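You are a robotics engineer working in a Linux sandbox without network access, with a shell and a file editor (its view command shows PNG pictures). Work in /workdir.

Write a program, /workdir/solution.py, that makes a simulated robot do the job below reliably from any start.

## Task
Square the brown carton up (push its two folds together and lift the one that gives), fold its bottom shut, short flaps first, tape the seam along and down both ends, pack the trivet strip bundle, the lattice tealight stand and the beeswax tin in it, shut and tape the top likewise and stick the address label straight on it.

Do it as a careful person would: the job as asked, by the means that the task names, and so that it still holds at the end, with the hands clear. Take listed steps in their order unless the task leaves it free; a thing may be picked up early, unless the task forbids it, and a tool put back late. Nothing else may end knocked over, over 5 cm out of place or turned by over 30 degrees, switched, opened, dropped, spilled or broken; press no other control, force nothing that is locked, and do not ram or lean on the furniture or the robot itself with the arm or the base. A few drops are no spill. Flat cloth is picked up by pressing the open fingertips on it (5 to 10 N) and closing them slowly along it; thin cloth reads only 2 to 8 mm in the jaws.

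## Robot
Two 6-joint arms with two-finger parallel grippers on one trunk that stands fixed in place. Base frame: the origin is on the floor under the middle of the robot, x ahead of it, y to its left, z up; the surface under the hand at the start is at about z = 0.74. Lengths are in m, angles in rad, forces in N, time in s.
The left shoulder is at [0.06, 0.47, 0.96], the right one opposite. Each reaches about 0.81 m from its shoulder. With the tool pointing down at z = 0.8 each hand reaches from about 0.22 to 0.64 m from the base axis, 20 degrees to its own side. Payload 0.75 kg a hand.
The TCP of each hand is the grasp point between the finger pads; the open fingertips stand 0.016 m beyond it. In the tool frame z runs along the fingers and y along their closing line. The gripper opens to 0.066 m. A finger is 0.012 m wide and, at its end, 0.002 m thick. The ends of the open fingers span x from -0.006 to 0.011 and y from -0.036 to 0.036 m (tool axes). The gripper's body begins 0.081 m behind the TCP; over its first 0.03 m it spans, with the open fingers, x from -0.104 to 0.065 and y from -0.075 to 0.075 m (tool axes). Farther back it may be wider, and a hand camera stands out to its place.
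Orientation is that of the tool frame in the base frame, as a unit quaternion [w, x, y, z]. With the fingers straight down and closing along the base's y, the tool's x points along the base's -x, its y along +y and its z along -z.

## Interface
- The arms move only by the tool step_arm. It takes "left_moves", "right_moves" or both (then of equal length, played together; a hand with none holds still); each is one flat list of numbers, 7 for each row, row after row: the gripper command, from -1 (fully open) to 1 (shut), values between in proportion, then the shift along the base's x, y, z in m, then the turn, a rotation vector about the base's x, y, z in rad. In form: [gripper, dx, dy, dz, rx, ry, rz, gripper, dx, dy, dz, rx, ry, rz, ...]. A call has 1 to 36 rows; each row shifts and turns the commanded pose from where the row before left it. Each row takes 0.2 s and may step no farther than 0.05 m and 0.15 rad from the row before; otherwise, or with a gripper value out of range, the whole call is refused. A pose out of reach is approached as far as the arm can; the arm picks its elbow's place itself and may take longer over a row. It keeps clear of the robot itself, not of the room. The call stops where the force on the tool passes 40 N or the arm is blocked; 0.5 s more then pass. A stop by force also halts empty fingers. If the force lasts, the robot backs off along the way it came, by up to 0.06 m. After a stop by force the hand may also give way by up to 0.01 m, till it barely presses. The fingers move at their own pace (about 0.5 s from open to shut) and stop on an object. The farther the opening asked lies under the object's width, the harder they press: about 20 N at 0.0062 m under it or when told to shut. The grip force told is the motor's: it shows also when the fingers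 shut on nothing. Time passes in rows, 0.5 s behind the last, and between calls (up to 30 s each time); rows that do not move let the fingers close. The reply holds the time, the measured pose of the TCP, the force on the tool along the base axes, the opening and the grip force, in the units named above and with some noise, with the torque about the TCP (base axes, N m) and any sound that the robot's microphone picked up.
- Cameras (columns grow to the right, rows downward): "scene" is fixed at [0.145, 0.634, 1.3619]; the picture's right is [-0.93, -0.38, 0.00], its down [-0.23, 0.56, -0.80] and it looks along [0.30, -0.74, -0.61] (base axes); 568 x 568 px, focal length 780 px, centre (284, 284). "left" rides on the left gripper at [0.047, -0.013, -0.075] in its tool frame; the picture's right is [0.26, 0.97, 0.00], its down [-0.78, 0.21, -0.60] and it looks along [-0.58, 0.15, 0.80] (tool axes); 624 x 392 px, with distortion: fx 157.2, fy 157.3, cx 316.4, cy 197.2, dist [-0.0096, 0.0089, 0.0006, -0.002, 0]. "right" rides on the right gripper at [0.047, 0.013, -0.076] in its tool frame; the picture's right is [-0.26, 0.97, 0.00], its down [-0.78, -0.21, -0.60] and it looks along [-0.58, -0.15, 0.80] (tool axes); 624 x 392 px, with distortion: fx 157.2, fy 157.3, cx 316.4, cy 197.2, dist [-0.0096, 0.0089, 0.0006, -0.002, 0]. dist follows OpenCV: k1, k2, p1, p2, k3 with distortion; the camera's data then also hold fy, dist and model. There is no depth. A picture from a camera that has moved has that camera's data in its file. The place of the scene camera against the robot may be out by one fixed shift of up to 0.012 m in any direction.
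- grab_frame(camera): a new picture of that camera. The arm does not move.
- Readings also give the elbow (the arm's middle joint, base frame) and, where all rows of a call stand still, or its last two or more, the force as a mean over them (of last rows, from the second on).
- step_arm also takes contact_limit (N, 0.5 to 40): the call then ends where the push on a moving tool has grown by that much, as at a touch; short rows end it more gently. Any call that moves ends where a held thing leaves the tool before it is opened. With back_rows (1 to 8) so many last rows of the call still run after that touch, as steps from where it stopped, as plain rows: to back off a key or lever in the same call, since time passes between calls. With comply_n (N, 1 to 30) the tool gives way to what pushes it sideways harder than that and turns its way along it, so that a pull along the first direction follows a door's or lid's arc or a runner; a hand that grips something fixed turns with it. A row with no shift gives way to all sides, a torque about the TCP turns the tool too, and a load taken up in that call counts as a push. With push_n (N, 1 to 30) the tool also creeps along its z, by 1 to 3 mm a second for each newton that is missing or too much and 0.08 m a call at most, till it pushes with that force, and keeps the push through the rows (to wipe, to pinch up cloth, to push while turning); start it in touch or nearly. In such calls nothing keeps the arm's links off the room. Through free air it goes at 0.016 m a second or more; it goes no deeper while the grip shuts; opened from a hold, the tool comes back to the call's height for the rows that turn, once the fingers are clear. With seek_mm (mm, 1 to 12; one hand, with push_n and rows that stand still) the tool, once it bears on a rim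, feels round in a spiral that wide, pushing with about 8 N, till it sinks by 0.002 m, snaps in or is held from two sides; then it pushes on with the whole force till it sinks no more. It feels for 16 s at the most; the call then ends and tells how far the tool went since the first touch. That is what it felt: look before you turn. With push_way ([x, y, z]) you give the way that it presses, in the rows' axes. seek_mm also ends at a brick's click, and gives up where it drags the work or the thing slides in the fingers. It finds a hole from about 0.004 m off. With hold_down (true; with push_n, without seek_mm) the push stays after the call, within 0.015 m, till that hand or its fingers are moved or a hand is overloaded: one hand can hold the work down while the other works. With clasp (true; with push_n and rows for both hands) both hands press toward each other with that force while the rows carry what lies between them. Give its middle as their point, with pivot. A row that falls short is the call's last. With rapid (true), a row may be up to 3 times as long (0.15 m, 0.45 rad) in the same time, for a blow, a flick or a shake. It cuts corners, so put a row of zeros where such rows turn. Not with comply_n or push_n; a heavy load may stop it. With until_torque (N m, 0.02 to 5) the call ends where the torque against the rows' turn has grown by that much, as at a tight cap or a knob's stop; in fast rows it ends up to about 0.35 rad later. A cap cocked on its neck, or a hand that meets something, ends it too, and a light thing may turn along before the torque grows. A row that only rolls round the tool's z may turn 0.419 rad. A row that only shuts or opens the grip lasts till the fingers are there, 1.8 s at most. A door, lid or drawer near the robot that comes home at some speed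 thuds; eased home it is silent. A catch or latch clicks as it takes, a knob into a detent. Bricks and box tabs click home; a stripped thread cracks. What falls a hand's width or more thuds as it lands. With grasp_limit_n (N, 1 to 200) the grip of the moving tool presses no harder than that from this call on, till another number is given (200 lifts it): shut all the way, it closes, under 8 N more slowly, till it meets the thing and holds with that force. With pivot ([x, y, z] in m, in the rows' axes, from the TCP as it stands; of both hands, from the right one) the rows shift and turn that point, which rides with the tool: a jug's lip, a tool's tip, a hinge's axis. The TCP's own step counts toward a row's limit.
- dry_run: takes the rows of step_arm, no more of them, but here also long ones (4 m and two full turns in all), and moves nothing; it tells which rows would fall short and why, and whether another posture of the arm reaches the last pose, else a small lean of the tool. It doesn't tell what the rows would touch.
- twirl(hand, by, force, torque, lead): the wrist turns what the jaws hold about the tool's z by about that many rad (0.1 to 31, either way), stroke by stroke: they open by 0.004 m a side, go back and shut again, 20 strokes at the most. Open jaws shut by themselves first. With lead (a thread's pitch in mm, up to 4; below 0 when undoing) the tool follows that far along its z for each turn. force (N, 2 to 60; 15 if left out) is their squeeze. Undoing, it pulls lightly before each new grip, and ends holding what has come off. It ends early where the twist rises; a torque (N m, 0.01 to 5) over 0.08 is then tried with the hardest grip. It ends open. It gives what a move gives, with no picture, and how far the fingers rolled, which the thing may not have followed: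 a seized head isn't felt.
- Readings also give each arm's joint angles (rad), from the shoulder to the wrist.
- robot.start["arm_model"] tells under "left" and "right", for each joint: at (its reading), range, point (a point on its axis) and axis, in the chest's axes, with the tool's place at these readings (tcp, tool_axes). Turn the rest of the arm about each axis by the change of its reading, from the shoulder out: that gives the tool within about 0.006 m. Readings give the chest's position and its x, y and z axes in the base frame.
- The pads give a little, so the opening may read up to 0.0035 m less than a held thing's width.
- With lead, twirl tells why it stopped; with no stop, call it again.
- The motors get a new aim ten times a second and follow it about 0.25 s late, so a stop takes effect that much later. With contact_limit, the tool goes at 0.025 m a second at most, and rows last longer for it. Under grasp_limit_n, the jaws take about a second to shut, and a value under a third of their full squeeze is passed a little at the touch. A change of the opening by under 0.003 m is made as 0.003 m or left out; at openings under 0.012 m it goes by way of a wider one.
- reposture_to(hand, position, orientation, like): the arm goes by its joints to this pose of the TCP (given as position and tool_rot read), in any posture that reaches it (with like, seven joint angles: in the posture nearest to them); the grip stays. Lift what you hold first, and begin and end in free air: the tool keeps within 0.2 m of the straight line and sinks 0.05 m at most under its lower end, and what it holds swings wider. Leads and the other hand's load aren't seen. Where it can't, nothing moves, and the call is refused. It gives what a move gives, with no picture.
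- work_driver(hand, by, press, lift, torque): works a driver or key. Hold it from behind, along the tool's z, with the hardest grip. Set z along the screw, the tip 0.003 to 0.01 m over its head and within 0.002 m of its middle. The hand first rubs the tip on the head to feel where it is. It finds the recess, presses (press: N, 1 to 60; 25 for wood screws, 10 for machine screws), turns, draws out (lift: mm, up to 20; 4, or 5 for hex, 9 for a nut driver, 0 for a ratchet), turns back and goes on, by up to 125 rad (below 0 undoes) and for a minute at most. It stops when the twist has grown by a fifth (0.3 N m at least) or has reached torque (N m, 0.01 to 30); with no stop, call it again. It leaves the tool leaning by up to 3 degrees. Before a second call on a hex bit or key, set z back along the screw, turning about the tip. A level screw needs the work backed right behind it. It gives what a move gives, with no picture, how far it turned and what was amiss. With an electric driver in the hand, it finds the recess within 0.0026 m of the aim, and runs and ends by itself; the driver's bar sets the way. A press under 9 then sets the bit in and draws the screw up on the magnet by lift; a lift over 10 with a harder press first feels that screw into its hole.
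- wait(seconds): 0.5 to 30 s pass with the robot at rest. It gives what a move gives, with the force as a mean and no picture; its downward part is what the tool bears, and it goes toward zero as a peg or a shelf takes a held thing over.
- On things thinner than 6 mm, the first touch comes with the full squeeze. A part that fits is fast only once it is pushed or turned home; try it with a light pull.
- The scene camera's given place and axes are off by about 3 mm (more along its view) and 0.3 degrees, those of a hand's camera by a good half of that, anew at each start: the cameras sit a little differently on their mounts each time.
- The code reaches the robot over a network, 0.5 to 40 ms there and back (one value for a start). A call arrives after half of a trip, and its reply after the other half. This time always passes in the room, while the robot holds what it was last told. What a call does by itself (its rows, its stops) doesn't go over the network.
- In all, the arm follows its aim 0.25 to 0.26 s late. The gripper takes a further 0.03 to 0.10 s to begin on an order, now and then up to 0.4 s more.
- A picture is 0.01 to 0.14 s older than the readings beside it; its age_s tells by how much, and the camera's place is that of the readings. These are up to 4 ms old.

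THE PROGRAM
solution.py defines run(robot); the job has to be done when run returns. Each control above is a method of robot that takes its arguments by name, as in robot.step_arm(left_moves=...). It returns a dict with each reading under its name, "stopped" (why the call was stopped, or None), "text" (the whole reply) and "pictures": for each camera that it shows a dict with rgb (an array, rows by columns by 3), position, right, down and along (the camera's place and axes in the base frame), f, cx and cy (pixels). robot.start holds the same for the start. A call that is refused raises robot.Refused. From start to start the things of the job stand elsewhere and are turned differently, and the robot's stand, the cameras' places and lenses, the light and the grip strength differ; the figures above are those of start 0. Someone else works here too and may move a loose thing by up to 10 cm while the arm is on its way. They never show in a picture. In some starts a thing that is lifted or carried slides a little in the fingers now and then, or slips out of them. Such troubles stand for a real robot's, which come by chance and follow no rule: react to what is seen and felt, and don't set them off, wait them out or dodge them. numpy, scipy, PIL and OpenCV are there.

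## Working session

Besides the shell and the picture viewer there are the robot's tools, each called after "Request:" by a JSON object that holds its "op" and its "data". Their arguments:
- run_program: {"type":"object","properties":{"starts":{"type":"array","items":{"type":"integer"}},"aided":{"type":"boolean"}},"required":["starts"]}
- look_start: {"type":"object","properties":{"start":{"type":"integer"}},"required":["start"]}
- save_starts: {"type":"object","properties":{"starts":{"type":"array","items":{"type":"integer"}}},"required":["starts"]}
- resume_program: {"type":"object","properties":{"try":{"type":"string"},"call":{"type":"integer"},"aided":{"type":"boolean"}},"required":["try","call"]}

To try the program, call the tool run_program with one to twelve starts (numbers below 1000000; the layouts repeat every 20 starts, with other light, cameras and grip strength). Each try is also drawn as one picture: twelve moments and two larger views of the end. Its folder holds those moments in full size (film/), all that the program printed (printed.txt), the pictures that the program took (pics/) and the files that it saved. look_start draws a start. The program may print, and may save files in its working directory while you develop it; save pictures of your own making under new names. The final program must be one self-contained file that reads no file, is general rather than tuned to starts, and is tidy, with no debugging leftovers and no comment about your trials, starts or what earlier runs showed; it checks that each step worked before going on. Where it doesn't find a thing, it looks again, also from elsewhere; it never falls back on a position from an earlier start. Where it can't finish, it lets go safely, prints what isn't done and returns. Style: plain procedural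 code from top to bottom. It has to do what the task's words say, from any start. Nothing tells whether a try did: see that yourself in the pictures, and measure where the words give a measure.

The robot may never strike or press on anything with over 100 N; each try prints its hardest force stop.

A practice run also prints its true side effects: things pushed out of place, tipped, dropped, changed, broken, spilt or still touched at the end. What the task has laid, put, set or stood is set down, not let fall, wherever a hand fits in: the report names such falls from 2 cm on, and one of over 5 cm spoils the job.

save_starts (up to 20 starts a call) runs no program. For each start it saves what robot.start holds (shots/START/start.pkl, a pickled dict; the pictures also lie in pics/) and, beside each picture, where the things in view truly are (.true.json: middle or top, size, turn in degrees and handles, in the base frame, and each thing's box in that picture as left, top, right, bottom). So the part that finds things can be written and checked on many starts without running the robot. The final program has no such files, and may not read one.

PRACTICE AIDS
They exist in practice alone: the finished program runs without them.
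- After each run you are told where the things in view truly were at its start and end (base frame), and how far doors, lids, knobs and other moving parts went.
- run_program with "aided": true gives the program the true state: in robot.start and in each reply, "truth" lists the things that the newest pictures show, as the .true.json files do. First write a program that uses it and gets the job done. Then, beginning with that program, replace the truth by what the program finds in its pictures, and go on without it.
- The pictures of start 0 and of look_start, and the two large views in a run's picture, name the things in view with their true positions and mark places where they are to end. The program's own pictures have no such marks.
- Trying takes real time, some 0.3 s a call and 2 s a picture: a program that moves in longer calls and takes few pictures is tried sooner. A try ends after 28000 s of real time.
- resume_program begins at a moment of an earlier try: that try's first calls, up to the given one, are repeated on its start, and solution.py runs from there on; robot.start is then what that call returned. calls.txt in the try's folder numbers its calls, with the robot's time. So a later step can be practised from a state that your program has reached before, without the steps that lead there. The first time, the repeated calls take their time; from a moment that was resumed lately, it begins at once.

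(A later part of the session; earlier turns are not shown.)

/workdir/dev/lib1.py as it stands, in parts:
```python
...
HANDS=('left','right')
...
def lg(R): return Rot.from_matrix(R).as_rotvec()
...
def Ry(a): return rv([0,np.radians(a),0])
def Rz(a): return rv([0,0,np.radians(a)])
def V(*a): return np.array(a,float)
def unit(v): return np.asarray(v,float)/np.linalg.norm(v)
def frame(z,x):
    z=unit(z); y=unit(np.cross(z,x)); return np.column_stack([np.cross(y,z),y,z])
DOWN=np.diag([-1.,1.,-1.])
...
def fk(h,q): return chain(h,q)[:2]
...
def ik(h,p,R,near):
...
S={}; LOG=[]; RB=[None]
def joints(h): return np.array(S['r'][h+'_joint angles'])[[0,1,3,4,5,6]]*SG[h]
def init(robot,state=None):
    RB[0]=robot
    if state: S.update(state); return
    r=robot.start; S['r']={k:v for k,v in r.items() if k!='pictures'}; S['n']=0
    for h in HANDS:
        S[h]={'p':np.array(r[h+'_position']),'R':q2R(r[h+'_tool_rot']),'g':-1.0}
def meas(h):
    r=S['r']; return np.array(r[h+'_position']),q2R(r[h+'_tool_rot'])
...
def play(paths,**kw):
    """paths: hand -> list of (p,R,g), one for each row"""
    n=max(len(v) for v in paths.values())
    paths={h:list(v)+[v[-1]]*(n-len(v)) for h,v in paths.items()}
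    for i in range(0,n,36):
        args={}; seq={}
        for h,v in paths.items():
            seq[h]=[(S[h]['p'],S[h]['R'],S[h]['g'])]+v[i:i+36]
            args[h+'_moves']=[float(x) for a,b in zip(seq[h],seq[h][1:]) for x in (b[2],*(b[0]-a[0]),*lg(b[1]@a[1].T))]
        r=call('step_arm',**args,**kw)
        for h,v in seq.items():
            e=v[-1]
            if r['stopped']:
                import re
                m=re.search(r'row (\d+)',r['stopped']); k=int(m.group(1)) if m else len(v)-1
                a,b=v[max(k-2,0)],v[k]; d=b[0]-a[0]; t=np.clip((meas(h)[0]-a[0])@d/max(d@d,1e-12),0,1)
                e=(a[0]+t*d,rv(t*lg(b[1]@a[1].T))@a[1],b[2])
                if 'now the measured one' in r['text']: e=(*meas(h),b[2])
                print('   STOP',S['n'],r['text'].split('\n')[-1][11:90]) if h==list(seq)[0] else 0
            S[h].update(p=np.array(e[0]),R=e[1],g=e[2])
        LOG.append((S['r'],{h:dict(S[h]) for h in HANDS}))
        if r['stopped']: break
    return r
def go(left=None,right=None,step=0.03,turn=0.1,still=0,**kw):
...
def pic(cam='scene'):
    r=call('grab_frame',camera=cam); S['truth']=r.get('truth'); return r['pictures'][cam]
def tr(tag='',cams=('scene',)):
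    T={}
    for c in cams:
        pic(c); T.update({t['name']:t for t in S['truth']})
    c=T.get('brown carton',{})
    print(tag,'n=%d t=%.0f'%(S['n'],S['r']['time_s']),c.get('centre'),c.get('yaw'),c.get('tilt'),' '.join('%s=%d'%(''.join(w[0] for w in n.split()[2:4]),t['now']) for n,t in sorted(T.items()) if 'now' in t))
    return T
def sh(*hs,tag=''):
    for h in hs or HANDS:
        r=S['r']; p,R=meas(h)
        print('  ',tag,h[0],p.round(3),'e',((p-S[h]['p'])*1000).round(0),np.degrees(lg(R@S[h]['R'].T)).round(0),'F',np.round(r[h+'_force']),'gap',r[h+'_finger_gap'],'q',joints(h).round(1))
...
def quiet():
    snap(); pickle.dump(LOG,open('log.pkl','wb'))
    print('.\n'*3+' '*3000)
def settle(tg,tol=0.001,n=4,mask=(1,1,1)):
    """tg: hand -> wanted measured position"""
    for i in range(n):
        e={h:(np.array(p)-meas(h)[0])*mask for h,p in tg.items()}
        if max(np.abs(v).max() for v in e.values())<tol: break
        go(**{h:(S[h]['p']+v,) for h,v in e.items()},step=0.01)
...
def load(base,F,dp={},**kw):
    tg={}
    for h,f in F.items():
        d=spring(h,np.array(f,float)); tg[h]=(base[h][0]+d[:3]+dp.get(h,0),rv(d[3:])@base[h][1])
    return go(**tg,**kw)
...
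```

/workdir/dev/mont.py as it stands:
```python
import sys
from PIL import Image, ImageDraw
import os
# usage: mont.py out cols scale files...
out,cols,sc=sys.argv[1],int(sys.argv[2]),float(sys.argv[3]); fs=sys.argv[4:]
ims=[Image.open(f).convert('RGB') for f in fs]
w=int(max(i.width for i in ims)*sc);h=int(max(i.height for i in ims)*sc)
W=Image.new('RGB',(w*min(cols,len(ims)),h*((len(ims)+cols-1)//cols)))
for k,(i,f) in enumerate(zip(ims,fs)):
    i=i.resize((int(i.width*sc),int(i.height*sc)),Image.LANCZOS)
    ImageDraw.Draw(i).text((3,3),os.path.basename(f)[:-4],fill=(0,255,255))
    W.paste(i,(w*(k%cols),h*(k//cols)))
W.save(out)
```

Request:
{"op": "resume_program", "data": {"try": "009_start8", "call": 68, "aided": true}}

```text
start 8: the program ran to its end; ended at 103 s after 23 calls; force stops 1, the hardest at 40 N; side effects: none; picture: runs/010_start8/film.png
truly, at the start (base frame, m): brown carton middle [0.298, -0.205, 0.742], turned -87.0 degrees; trivet strip bundle middle [0.428, 0.003, 0.749], turned 106.0 degrees; brown carton inside top [0.253, -0.208, 0.813], turned -87.0 degrees; lattice tealight stand middle [0.494, -0.18, 0.76], turned 123.0 degrees; beeswax tin middle [0.302, 0.051, 0.75], turned -141.0 degrees; address label middle [0.527, 0.112, 0.815], turned -86.0 degrees; brown carton back top flap middle [0.392, -0.34, 0.751], turned to 0.0 degrees (shut 90.0, open 0.0); brown carton back wall middle [0.306, -0.345, 0.751], turned to 178.0 degrees (shut 90.0, open 0.0); brown carton front top flap middle [0.384, -0.2, 0.742], turned to 0.0 degrees (shut 90.0, open 0.0); brown carton back bottom flap middle [0.22, -0.35, 0.751], turned to 0.0 degrees (shut 90.0, open 0.0); brown carton left wall middle [0.296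, -0.17, 0.748], turned to 2.0 degrees (shut 90.0, open 0.0); brown carton left top flap middle [0.378, -0.165, 0.748], turned to 0.0 degrees (shut 90.0, open 0.0); brown carton left bottom flap middle [0.214, -0.175, 0.748], turned to 0.0 degrees (shut 90.0, open 0.0); leaflet middle [0.699, -0.241, 0.873], turned -92.0 degrees; brown carton front bottom flap middle [0.212, -0.21, 0.742], turned to 0.0 degrees (shut 90.0, open 0.0); label feeder middle [0.553, 0.114, 0.777], turned -86.0 degrees
truly, at the end (base frame, m): trivet strip bundle middle [0.428, 0.004, 0.749], turned 106.0 degrees; brown carton inside top [0.325, -0.169, 0.813], turned -104.0 degrees; lattice tealight stand middle [0.53, -0.188, 0.76], turned 123.0 degrees; beeswax tin middle [0.311, 0.059, 0.75], turned -137.0 degrees; address label middle [0.527, 0.112, 0.815], turned -86.0 degrees; red tape gun middle [0.495, -0.643, 0.769], turned 3.0 degrees; brown carton right top flap middle [0.414, -0.337, 0.803], turned to 0.4 degrees (shut 90.0, open 0.0); label feeder middle [0.553, 0.114, 0.777], turned -86.0 degrees; brown carton right wall middle [0.334, -0.318, 0.803], turned to 59.4 degrees (shut 90.0, open 0.0); brown carton left bottom flap middle [0.306, -0.092, 0.805], turned to 1.4 degrees (shut 90.0, open 0.0); brown carton back top flap middle [0.435, -0.27, 0.866], turned to -0.0 degrees (shut 90.0, open 0.0); brown carton left wall middle [0.386, -0.111, 0.805], turned to 59.5 degrees (shut 90.0, open 0.0); brown carton right bottom flap middle [0.254, -0.298, 0.803], turned to 0.0 degrees (shut 90.0, open 0.0); brown carton back wall middle [0.351, -0.249, 0.866], turned to 120.6 degrees (shut 90.0, open 0.0); brown carton left top flap middle [0.466, -0.131, 0.805], turned to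 -0.1 degrees (shut 90.0, open 0.0); brown carton back bottom flap middle [0.268, -0.228, 0.865], turned to 1.5 degrees (shut 90.0, open 0.0)
truly, parts that move: brown carton back top flap turns from 90 (shut) to 0 (open) degrees: 0 at the start, 0 to 0 on the way, -0 at the end; brown carton back wall turns from 90 (shut) to 0 (open) degrees: 178 at the start, 45 to 178 on the way, 120.6 at the end; brown carton front top flap turns from 90 (shut) to 0 (open) degrees: 0 at the start, 0 to 0.6 on the way, 0.6 at the end; brown carton back bottom flap turns from 90 (shut) to 0 (open) degrees: 0 at the start, 0 to 2.9 on the way, 1.5 at the end; brown carton left wall turns from 90 (shut) to 0 (open) degrees: 2 at the start, 2 to 135 on the way, 59.5 at the end; brown carton left top flap turns from 90 (shut) to 0 (open) degrees: 0 at the start, -0.1 to 0 on the way, -0.1 at the end; brown carton left bottom flap turns from 90 (shut) to 0 (open) degrees: 0 at the start, 0 to 5.7 on the way, 1.4 at the end; brown carton front bottom flap turns from 90 (shut) to 0 (open) degrees: 0 at the start, 0 to 2 on the way, 1.3 at the end
```

```bash
cd /workdir; dev/p
```

```text
/workdir/runs/010_start8
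   STOP 71 row 4 (left hand): the force on the tool changed by as much as was asked; the c
above n=74 t=83 None None None bb=0 bt=0 bw=96 fb=1 lb=1 lt=0 lw=83 rb=0 rt=0 rw=83
    l [ 0.386 -0.128  0.931] e [ 6. -2.  6.] [-0. -0.  0.] F [ 2. -1.  1.] gap 0.0 q [-0.9  1.   0.6 -0.7  1.1 -0.5]
    r [ 0.242 -0.242  0.942] e [-1. -0.  1.] [-0. -0.  1.] F [1. 0. 3.] gap 0.0 q [ 0.8 -0.4  3.   2.8  0.7 -1.5]
fold 45 n=76 t=85 None None None bb=2 bt=0 bw=120 fb=1 ft=0 lb=1 lt=0 lw=59 rb=0 rt=0 rw=59
    r [ 0.242 -0.243  0.874] e [-10.   1.  14.] [-0.  0.  0.] F [-4. -0.  6.] gap 0.0 q [ 0.8  0.2  3.   3.   1.3 -1.7]
rel n=78 t=88 None None None bb=1 bt=0 bw=120 fb=1 ft=0 lb=1 lt=0 lw=59 rb=0 rt=0 rw=59
fold 90 n=80 t=91 None None None bb=2 bt=0 bw=120 fb=1 ft=0 lb=1 lt=0 lw=59 rb=0 rt=0 rw=59
    r [ 0.241 -0.243  0.875] e [-43.   9.  34.] [-0.  0.  0.] F [-4.  0.  6.] gap 0.0 q [ 0.8  0.2  3.   3.   1.2 -1.7]
rel n=82 t=92 None None None bb=2 bt=0 bw=120 fb=1 ft=0 lb=1 lt=0 lw=59 rb=0 rt=0 rw=59
fold 125 n=84 t=92 None None None bb=2 bt=0 bw=120 fb=1 ft=0 lb=1 lt=0 lw=59 rb=0 rt=0 rw=59
    r [ 0.241 -0.242  0.875] e [-72.  16.  30.] [-0.  0.  0.] F [-3. -0.  6.] gap 0.0 q [ 0.8  0.2  3.   3.   1.3 -1.7]
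rel n=86 t=94 None None None bb=2 bt=0 bw=120 fb=1 ft=0 lb=1 lt=0 lw=59 rb=0 rt=0 rw=59
gun n=91 t=103 None None None bb=1 bt=0 bw=120 lb=1 lt=0 lw=59 rb=0 rt=0 rw=59
{'name': 'red tape gun', 'centre': [0.495, -0.643, 0.769], 'size': [0.307, 0.125, 0.058], 'yaw': 3.0, 'tilt': 0, 'foot_top_z': [0.74, 0.798], 'handles': [[0.403, -0.666, 0.769]]}
```

```bash
cd /workdir; P=runs/010_start8/pics; python3 dev/mont.py /tmp/a.png 3 1.0 $(ls $P/*.png | sed -n '2,3p;$p'); python3 - <<'EOF'
import pickle
for r,c in pickle.load(open('/workdir/runs/010_start8/log.pkl','rb'))[4:7]: print([l for l in r['text'].split('\n') if ':' not in l[:25]])
EOF
```

```text
["right joints allow a turn about the tool's z of: [4.538, -1.396]"]
["right hand out of reach, approached as far as the arm can: row 8 (row 8: the arm would meet the robot's body; short by 0.004 m and 0.0 rad)", "right joints allow a turn about the tool's z of: [0.0, -1.222]"]
["right joints allow a turn about the tool's z of: [4.712, -1.396]"]
```

View /tmp/a.png

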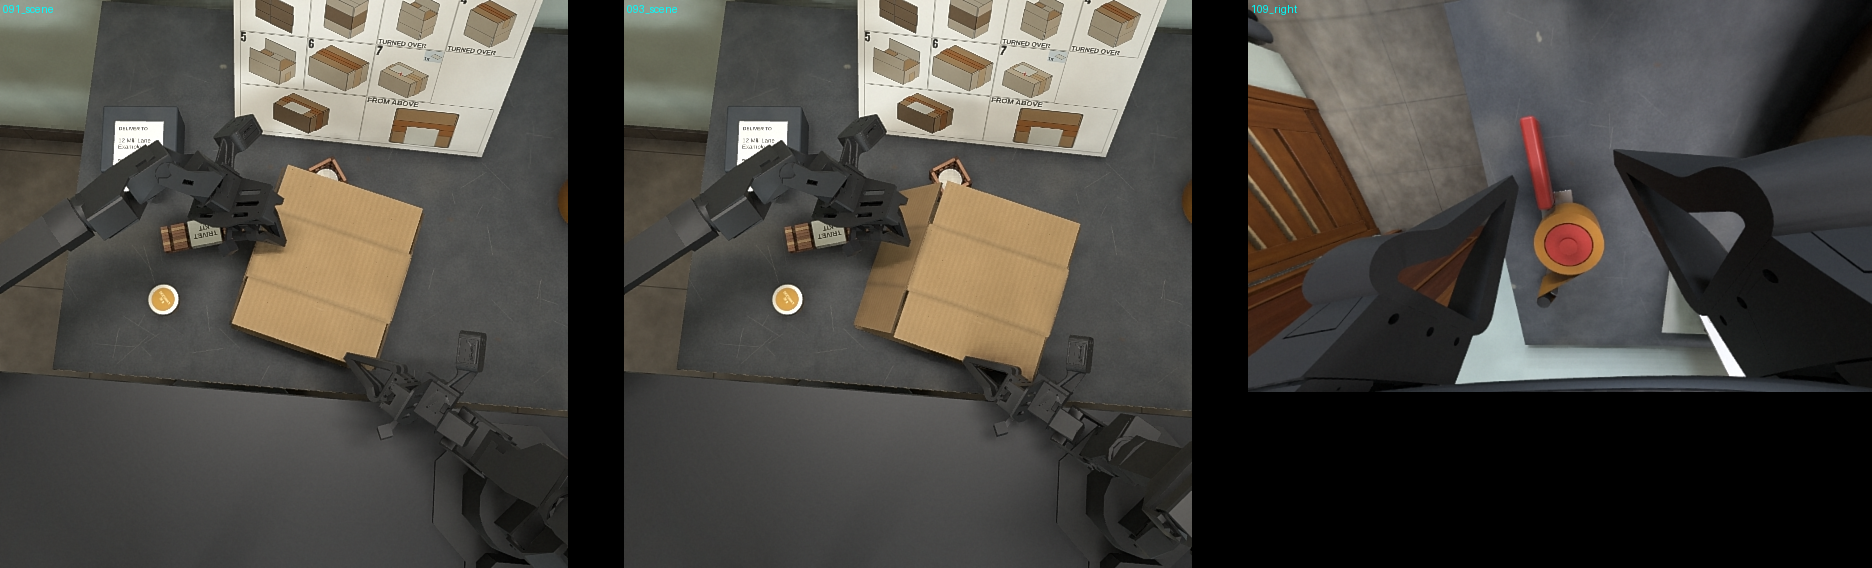

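```bash
cd /workdir
cat >> dev/lib1.py <<'EOF'
def jpath(h,q0,q1,g,step=0.03,turn=0.1):
    n=1
    while True:
        P=[fk(h,q0+(q1-q0)*i/n) for i in range(n+1)]
        k=max(max(np.linalg.norm(a[0]-b[0])/step,np.linalg.norm(lg(a[1]@b[1].T))/turn) for a,b in zip(P,P[1:]))
        if k<=1: return [(p,R,g) for p,R in P[1:]]
        n=int(n*k)+1
def jgo(left=None,right=None,step=0.03,turn=0.1,like={}):
    paths={}
    for h,t in zip(HANDS,(left,right)):
        if t is None: continue
        q0=ik(h,S[h]['p'],S[h]['R'],joints(h)); q1=ik(h,np.array(t[0]),t[1],like.get(h,q0)); print('   jgo',h,q0.round(1),q1.round(1))
        paths[h]=jpath(h,q0,q1,t[2] if len(t)>2 else S[h]['g'],step,turn)
    return play(paths)
def lookat(h,target,campos,up):
    """tool pose that puts the hand camera at campos with the target in the upper middle of the picture"""
    d=unit(np.array(target)-campos); R=frame(d,up)@Ry(8); return np.array(campos)-R@V(0.047,-0.013 if h=='left' else 0.013,-0.075),R
EOF
python3 - <<'EOF'
s=open('/workdir/dev/lib1.py').read()
s=s.replace("""        LOG.append(""","""        for l in r['text'].split('\\n'):
            if 'out of reach' in l: print('   SHORT',S['n'],l[:12],l[55:200])
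        LOG.append(""")
open('/workdir/dev/lib1.py','w').write(s)
EOF
cat > solution.py <<'EOF'
import sys; sys.path.insert(0,'/workdir/dev')
from lib1 import *
def run(robot):
    init(robot); Z=V(0,0,1)
    Y=Rz(3); G=V(0.403,-0.666,0.769)+Y@V(0.025,0,0); R=Y@DOWN
    go(right=(G+0.1*Z,R,-0.6),left=(V(0.3,0.15,1.0),DOWN)); settle({'right':G+0.1*Z},n=1); pic('right')
    go(right=(G-0.002*Z,),step=0.02); settle({'right':G-0.005*Z},n=2); sh('right'); pic('right')
    go(right=(None,None,1),still=3); sh('right'); print(S['r']['right_grip_force']); T=tr('grip',('right',)); print(T.get('red tape gun'))
    go(right=(S['right']['p']+0.1*Z,),step=0.01,still=3); sh('right'); T=tr('lift',('right',)); print(T.get('red tape gun'),S['r'].get('right_mean force'),S['r']['right_moment'])
    go(right=(V(0.3,-0.45,1.0),))
    RU=frame(V(1,0,0),Z)
    jgo(right=(V(0.36,-0.25,1.1),RU)); sh('right'); T=tr('up',('right','scene')); print(T.get('red tape gun'))
    p,R=meas('right'); N=p+R@V(-0.205,0,0)
    for d in (V(0,0.14,0.03),V(0.1,0.1,0.0),V(-0.08,0.12,0.02)):
        pp,RR=lookat('left',N,N+d,Z); jgo(left=(pp,RR,-1)); pic('left')
    quiet()
EOF
```

```text
(no output)
```

Request:
{"op": "run_program", "data": {"starts": [8], "aided": true}}

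```text
start 8: the program crashed; ended at 27 s after 17 calls; force stops 0; side effects: order gun is still touched; picture: runs/011_start8/film.png
truly, at the start (base frame, m): brown carton middle [0.298, -0.205, 0.742], turned -87.0 degrees; trivet strip bundle middle [0.428, 0.003, 0.749], turned 106.0 degrees; brown carton inside top [0.253, -0.208, 0.813], turned -87.0 degrees; lattice tealight stand middle [0.494, -0.18, 0.76], turned 123.0 degrees; beeswax tin middle [0.302, 0.051, 0.75], turned -141.0 degrees; address label middle [0.527, 0.112, 0.815], turned -86.0 degrees; brown carton back top flap middle [0.392, -0.34, 0.751], turned to 0.0 degrees (shut 90.0, open 0.0); brown carton back wall middle [0.306, -0.345, 0.751], turned to 178.0 degrees (shut 90.0, open 0.0); brown carton front top flap middle [0.384, -0.2, 0.742], turned to 0.0 degrees (shut 90.0, open 0.0); brown carton back bottom flap middle [0.22, -0.35, 0.751], turned to 0.0 degrees (shut 90.0, open 0.0); brown carton left wall middle [0.296, -0.17, 0.748], turned to 2.0 degrees (shut 90.0, open 0.0); brown carton left top flap middle [0.378, -0.165, 0.748], turned to 0.0 degrees (shut 90.0, open 0.0); brown carton left bottom flap middle [0.214, -0.175, 0.748], turned to 0.0 degrees (shut 90.0, open 0.0); leaflet middle [0.699, -0.241, 0.873], turned -92.0 degrees; brown carton front bottom flap middle [0.212, -0.21, 0.742], turned to 0.0 degrees (shut 90.0, open 0.0); label feeder middle [0.553, 0.114, 0.777], turned -86.0 degrees
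truly, at the end (base frame, m): brown carton middle [0.298, -0.205, 0.742], turned -87.0 degrees; trivet strip bundle middle [0.428, 0.003, 0.749], turned 106.0 degrees; brown carton inside top [0.253, -0.208, 0.813], turned -87.0 degrees; lattice tealight stand middle [0.494, -0.18, 0.76], turned 123.0 degrees; beeswax tin middle [0.302, 0.051, 0.75], turned -141.0 degrees; address label middle [0.527, 0.112, 0.815], turned -86.0 degrees; red tape gun middle [0.411, -0.265, 1.043], turned -5.0 degrees; brown carton left top flap middle [0.378, -0.165, 0.748], turned to 0.0 degrees (shut 90.0, open 0.0); brown carton left wall middle [0.296, -0.17, 0.748], turned to 2.0 degrees (shut 90.0, open 0.0); brown carton front top flap middle [0.384, -0.2, 0.742], turned to 0.0 degrees (shut 90.0, open 0.0); brown carton left bottom flap middle [0.214, -0.175, 0.748], turned to 0.0 degrees (shut 90.0, open 0.0); brown carton front bottom flap middle [0.212, -0.21, 0.742], turned to 0.0 degrees (shut 90.0, open 0.0); brown carton back top flap middle [0.392, -0.34, 0.751], turned to 0.0 degrees (shut 90.0, open 0.0); brown carton back wall middle [0.306, -0.345, 0.751], turned to 178.0 degrees (shut 90.0, open 0.0); brown carton back bottom flap middle [0.22, -0.35, 0.751], turned to 0.0 degrees (shut 90.0, open 0.0); leaflet middle [0.699, -0.241, 0.873], turned -92.0 degrees
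truly, parts that move: brown carton back top flap turns from 90 (shut) to 0 (open) degrees: 0 at the start, 0 to 0 on the way, 0 at the end; brown carton back wall turns from 90 (shut) to 0 (open) degrees: 178 at the start, 178 to 178 on the way, 178 at the end; brown carton front top flap turns from 90 (shut) to 0 (open) degrees: 0 at the start, 0 to 0 on the way, 0 at the end; brown carton back bottom flap turns from 90 (shut) to 0 (open) degrees: 0 at the start, 0 to 0 on the way, 0 at the end; brown carton left wall turns from 90 (shut) to 0 (open) degrees: 2 at the start, 2 to 2 on the way, 2 at the end; brown carton left top flap turns from 90 (shut) to 0 (open) degrees: 0 at the start, 0 to 0 on the way, 0 at the end; brown carton left bottom flap turns from 90 (shut) to 0 (open) degrees: 0 at the start, 0 to 0 on the way, 0 at the end; brown carton front bottom flap turns from 90 (shut) to 0 (open) degrees: 0 at the start, 0 to 0 on the way, 0 at the end
    r [ 0.426 -0.662  0.76 ] e [-4.  6.  1.] [ 1. -0. -0.] F [-6.  4.  2.] gap 0.053 q [-0.5  0.6  1.8  0.   0.8 -0.6]
    r [ 0.426 -0.664  0.761] e [-4.  4.  2.] [ 1. -0. -0.] F [-6.  3.  2.] gap 0.0237 q [-0.5  0.6  1.8  0.   0.8 -0.6]
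32.8
grip n=9 t=9 [0.298, -0.205, 0.742] -87.0 0 bb=0 bt=0 bw=178 lb=0 lt=0 lw=2
{'name': 'red tape gun', 'centre': [0.495, -0.641, 0.769], 'size': [0.307, 0.125, 0.058], 'yaw': 3.0, 'tilt': 0, 'foot_top_z': [0.74, 0.798], 'handles': [[0.402, -0.664, 0.769]]}
    r [ 0.421 -0.663  0.845] e [ -9.   5. -14.] [ 2.  2. -0.] F [ 0. -0. -8.] gap 0.0216 q [-0.5  0.4  1.8  0.   1.  -0.6]
lift n=11 t=12 [0.298, -0.205, 0.742] -87.0 0 bb=0 bt=0 bw=178 lb=0 lt=0 lw=2 rt=0 rw=2
{'name': 'red tape gun', 'centre': [0.484, -0.63, 0.822], 'size': [0.307, 0.125, 0.058], 'yaw': 12.0, 'tilt': 24, 'foot_top_z': [0.728, 0.916], 'handles': [[0.405, -0.665, 0.861]]} [0.17, -0.21, -7.99] [-0.14, 0.05, -0.02]
   jgo right [ 0.1 -0.4  2.1  0.   1.4  0. ] [ 1.1 -0.2  2.4 -1.8  1.2 -0.9]
    r [ 0.362 -0.254  1.097] e [ 2. -4. -3.] [ 1.  3. -1.] F [-0.  0. -1.] gap 0.0218 q [ 1.1 -0.2  2.4 -1.8  1.2 -1. ]
up n=15 t=22 [0.298, -0.205, 0.742] -87.0 0 bb=0 bt=0 bw=178 fb=0 ft=0 lb=0 lt=0 lw=2
{'name': 'red tape gun', 'centre': [0.412, -0.265, 1.045], 'size': [0.307, 0.125, 0.058], 'yaw': -5.0, 'tilt': 137, 'foot_top_z': [0.914, 1.176], 'handles': [[0.343, -0.242, 1.105]]}
   jgo left [-0.9  0.2  1.6  0.   1.4 -0.9] [-1.   1.   1.2 -2.3  0.8 -0.7]
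Traceback (most recent call last):
  File "solution.py", line 15, in run
    pp,RR=lookat('left',N,N+d,Z); jgo(left=(pp,RR,-1)); pic('left')
                                  ~~~^^^^^^^^^^^^^^^^^
  File "/workdir/dev/lib1.py", line 152, in jgo
    q0=ik(h,S[h]['p'],S[h]['R'],joints(h)); q1=ik(h,np.array(t[0]),t[1],like.get(h,q0)); print('   jgo',h,q0.round(1),q1.round(1))
                                                                                                                      ^^^^^^^^
AttributeError: 'NoneType' object has no attribute 'round'
```

```bash
cd /workdir; dev/p 260; P=$(ls -d runs/* | tail -1)/pics; python3 dev/mont.py /tmp/a.png 3 1.0 $(ls $P/*.png | tail -9)
```

```text
/workdir/runs/011_start8
    r [ 0.426 -0.662  0.76 ] e [-4.  6.  1.] [ 1. -0. -0.] F [-6.  4.  2.] gap 0.053 q [-0.5  0.6  1.8  0.   0.8 -0.6]
    r [ 0.426 -0.664  0.761] e [-4.  4.  2.] [ 1. -0. -0.] F [-6.  3.  2.] gap 0.0237 q [-0.5  0.6  1.8  0.   0.8 -0.6]
32.8
grip n=9 t=9 [0.298, -0.205, 0.742] -87.0 0 bb=0 bt=0 bw=178 lb=0 lt=0 lw=2
{'name': 'red tape gun', 'centre': [0.495, -0.641, 0.769], 'size': [0.307, 0.125, 0.058], 'yaw': 3.0, 'tilt': 0, 'foot_top_z': [0.74, 0.798], 'handles': [[0.402, -0.664, 0.769]]}
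    r [ 0.421 -0.663  0.845] e [ -9.   5. -14.] [ 2.  2. -0.] F [ 0. -0. -8.] gap 0.0216 q [-0.5  0.4  1.8  0.   1.  -0.6]
lift n=11 t=12 [0.298, -0.205, 0.742] -87.0 0 bb=0 bt=0 bw=178 lb=0 lt=0 lw=2 rt=0 rw=2
{'name': 'red tape gun', 'centre': [0.484, -0.63, 0.822], 'size': [0.307, 0.125, 0.058], 'yaw': 12.0, 'tilt': 24, 'foot_top_z': [0.728, 0.916], 'handles': [[0.405, -0.665, 0.861]]} [0.17, -0.21, -7.99] [-0.14, 0.05, -0.02]
   jgo right [ 0.1 -0.4  2.1  0.   1.4  0. ] [ 1.1 -0.2  2.4 -1.8  1.2 -0.9]
    r [ 0.362 -0.254  1.097] e [ 2. -4. -3.] [ 1.  3. -1.] F [-0.  0. -1.] gap 0.0218 q [ 1.1 -0.2  2.4 -1.8  1.2 -1. ]
up n=15 t=22 [0.298, -0.205, 0.742] -87.0 0 bb=0 bt=0 bw=178 fb=0 ft=0 lb=0 lt=0 lw=2
{'name': 'red tape gun', 'centre': [0.412, -0.265, 1.045], 'size': [0.307, 0.125, 0.058], 'yaw': -5.0, 'tilt': 137, 'foot_top_z': [0.914, 1.176], 'handles': [[0.343, -0.242, 1.105]]}
   jgo left [-0.9  0.2  1.6  0.   1.4 -0.9] [-1.   1.   1.2 -2.3  0.8 -0.7]
Traceback (most recent call last):
  File "solution.py", line 15, in run
    pp,RR=lookat('left',N,N+d,Z); jgo(left=(pp,RR,-1)); pic('left')
                                  ~~~^^^^^^^^^^^^^^^^^
  File "/workdir/dev/lib1.py", line 152, in jgo
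    q0=ik(h,S[h]['p'],S[h]['R'],joints(h)); q1=ik(h,np.array(t[0]),t[1],like.get(h,q0)); print('   jgo',h,q0.round(1),q1.round(1))
                                                                                                                      ^^^^^^^^
AttributeError: 'NoneType' object has no attribute 'round'
```

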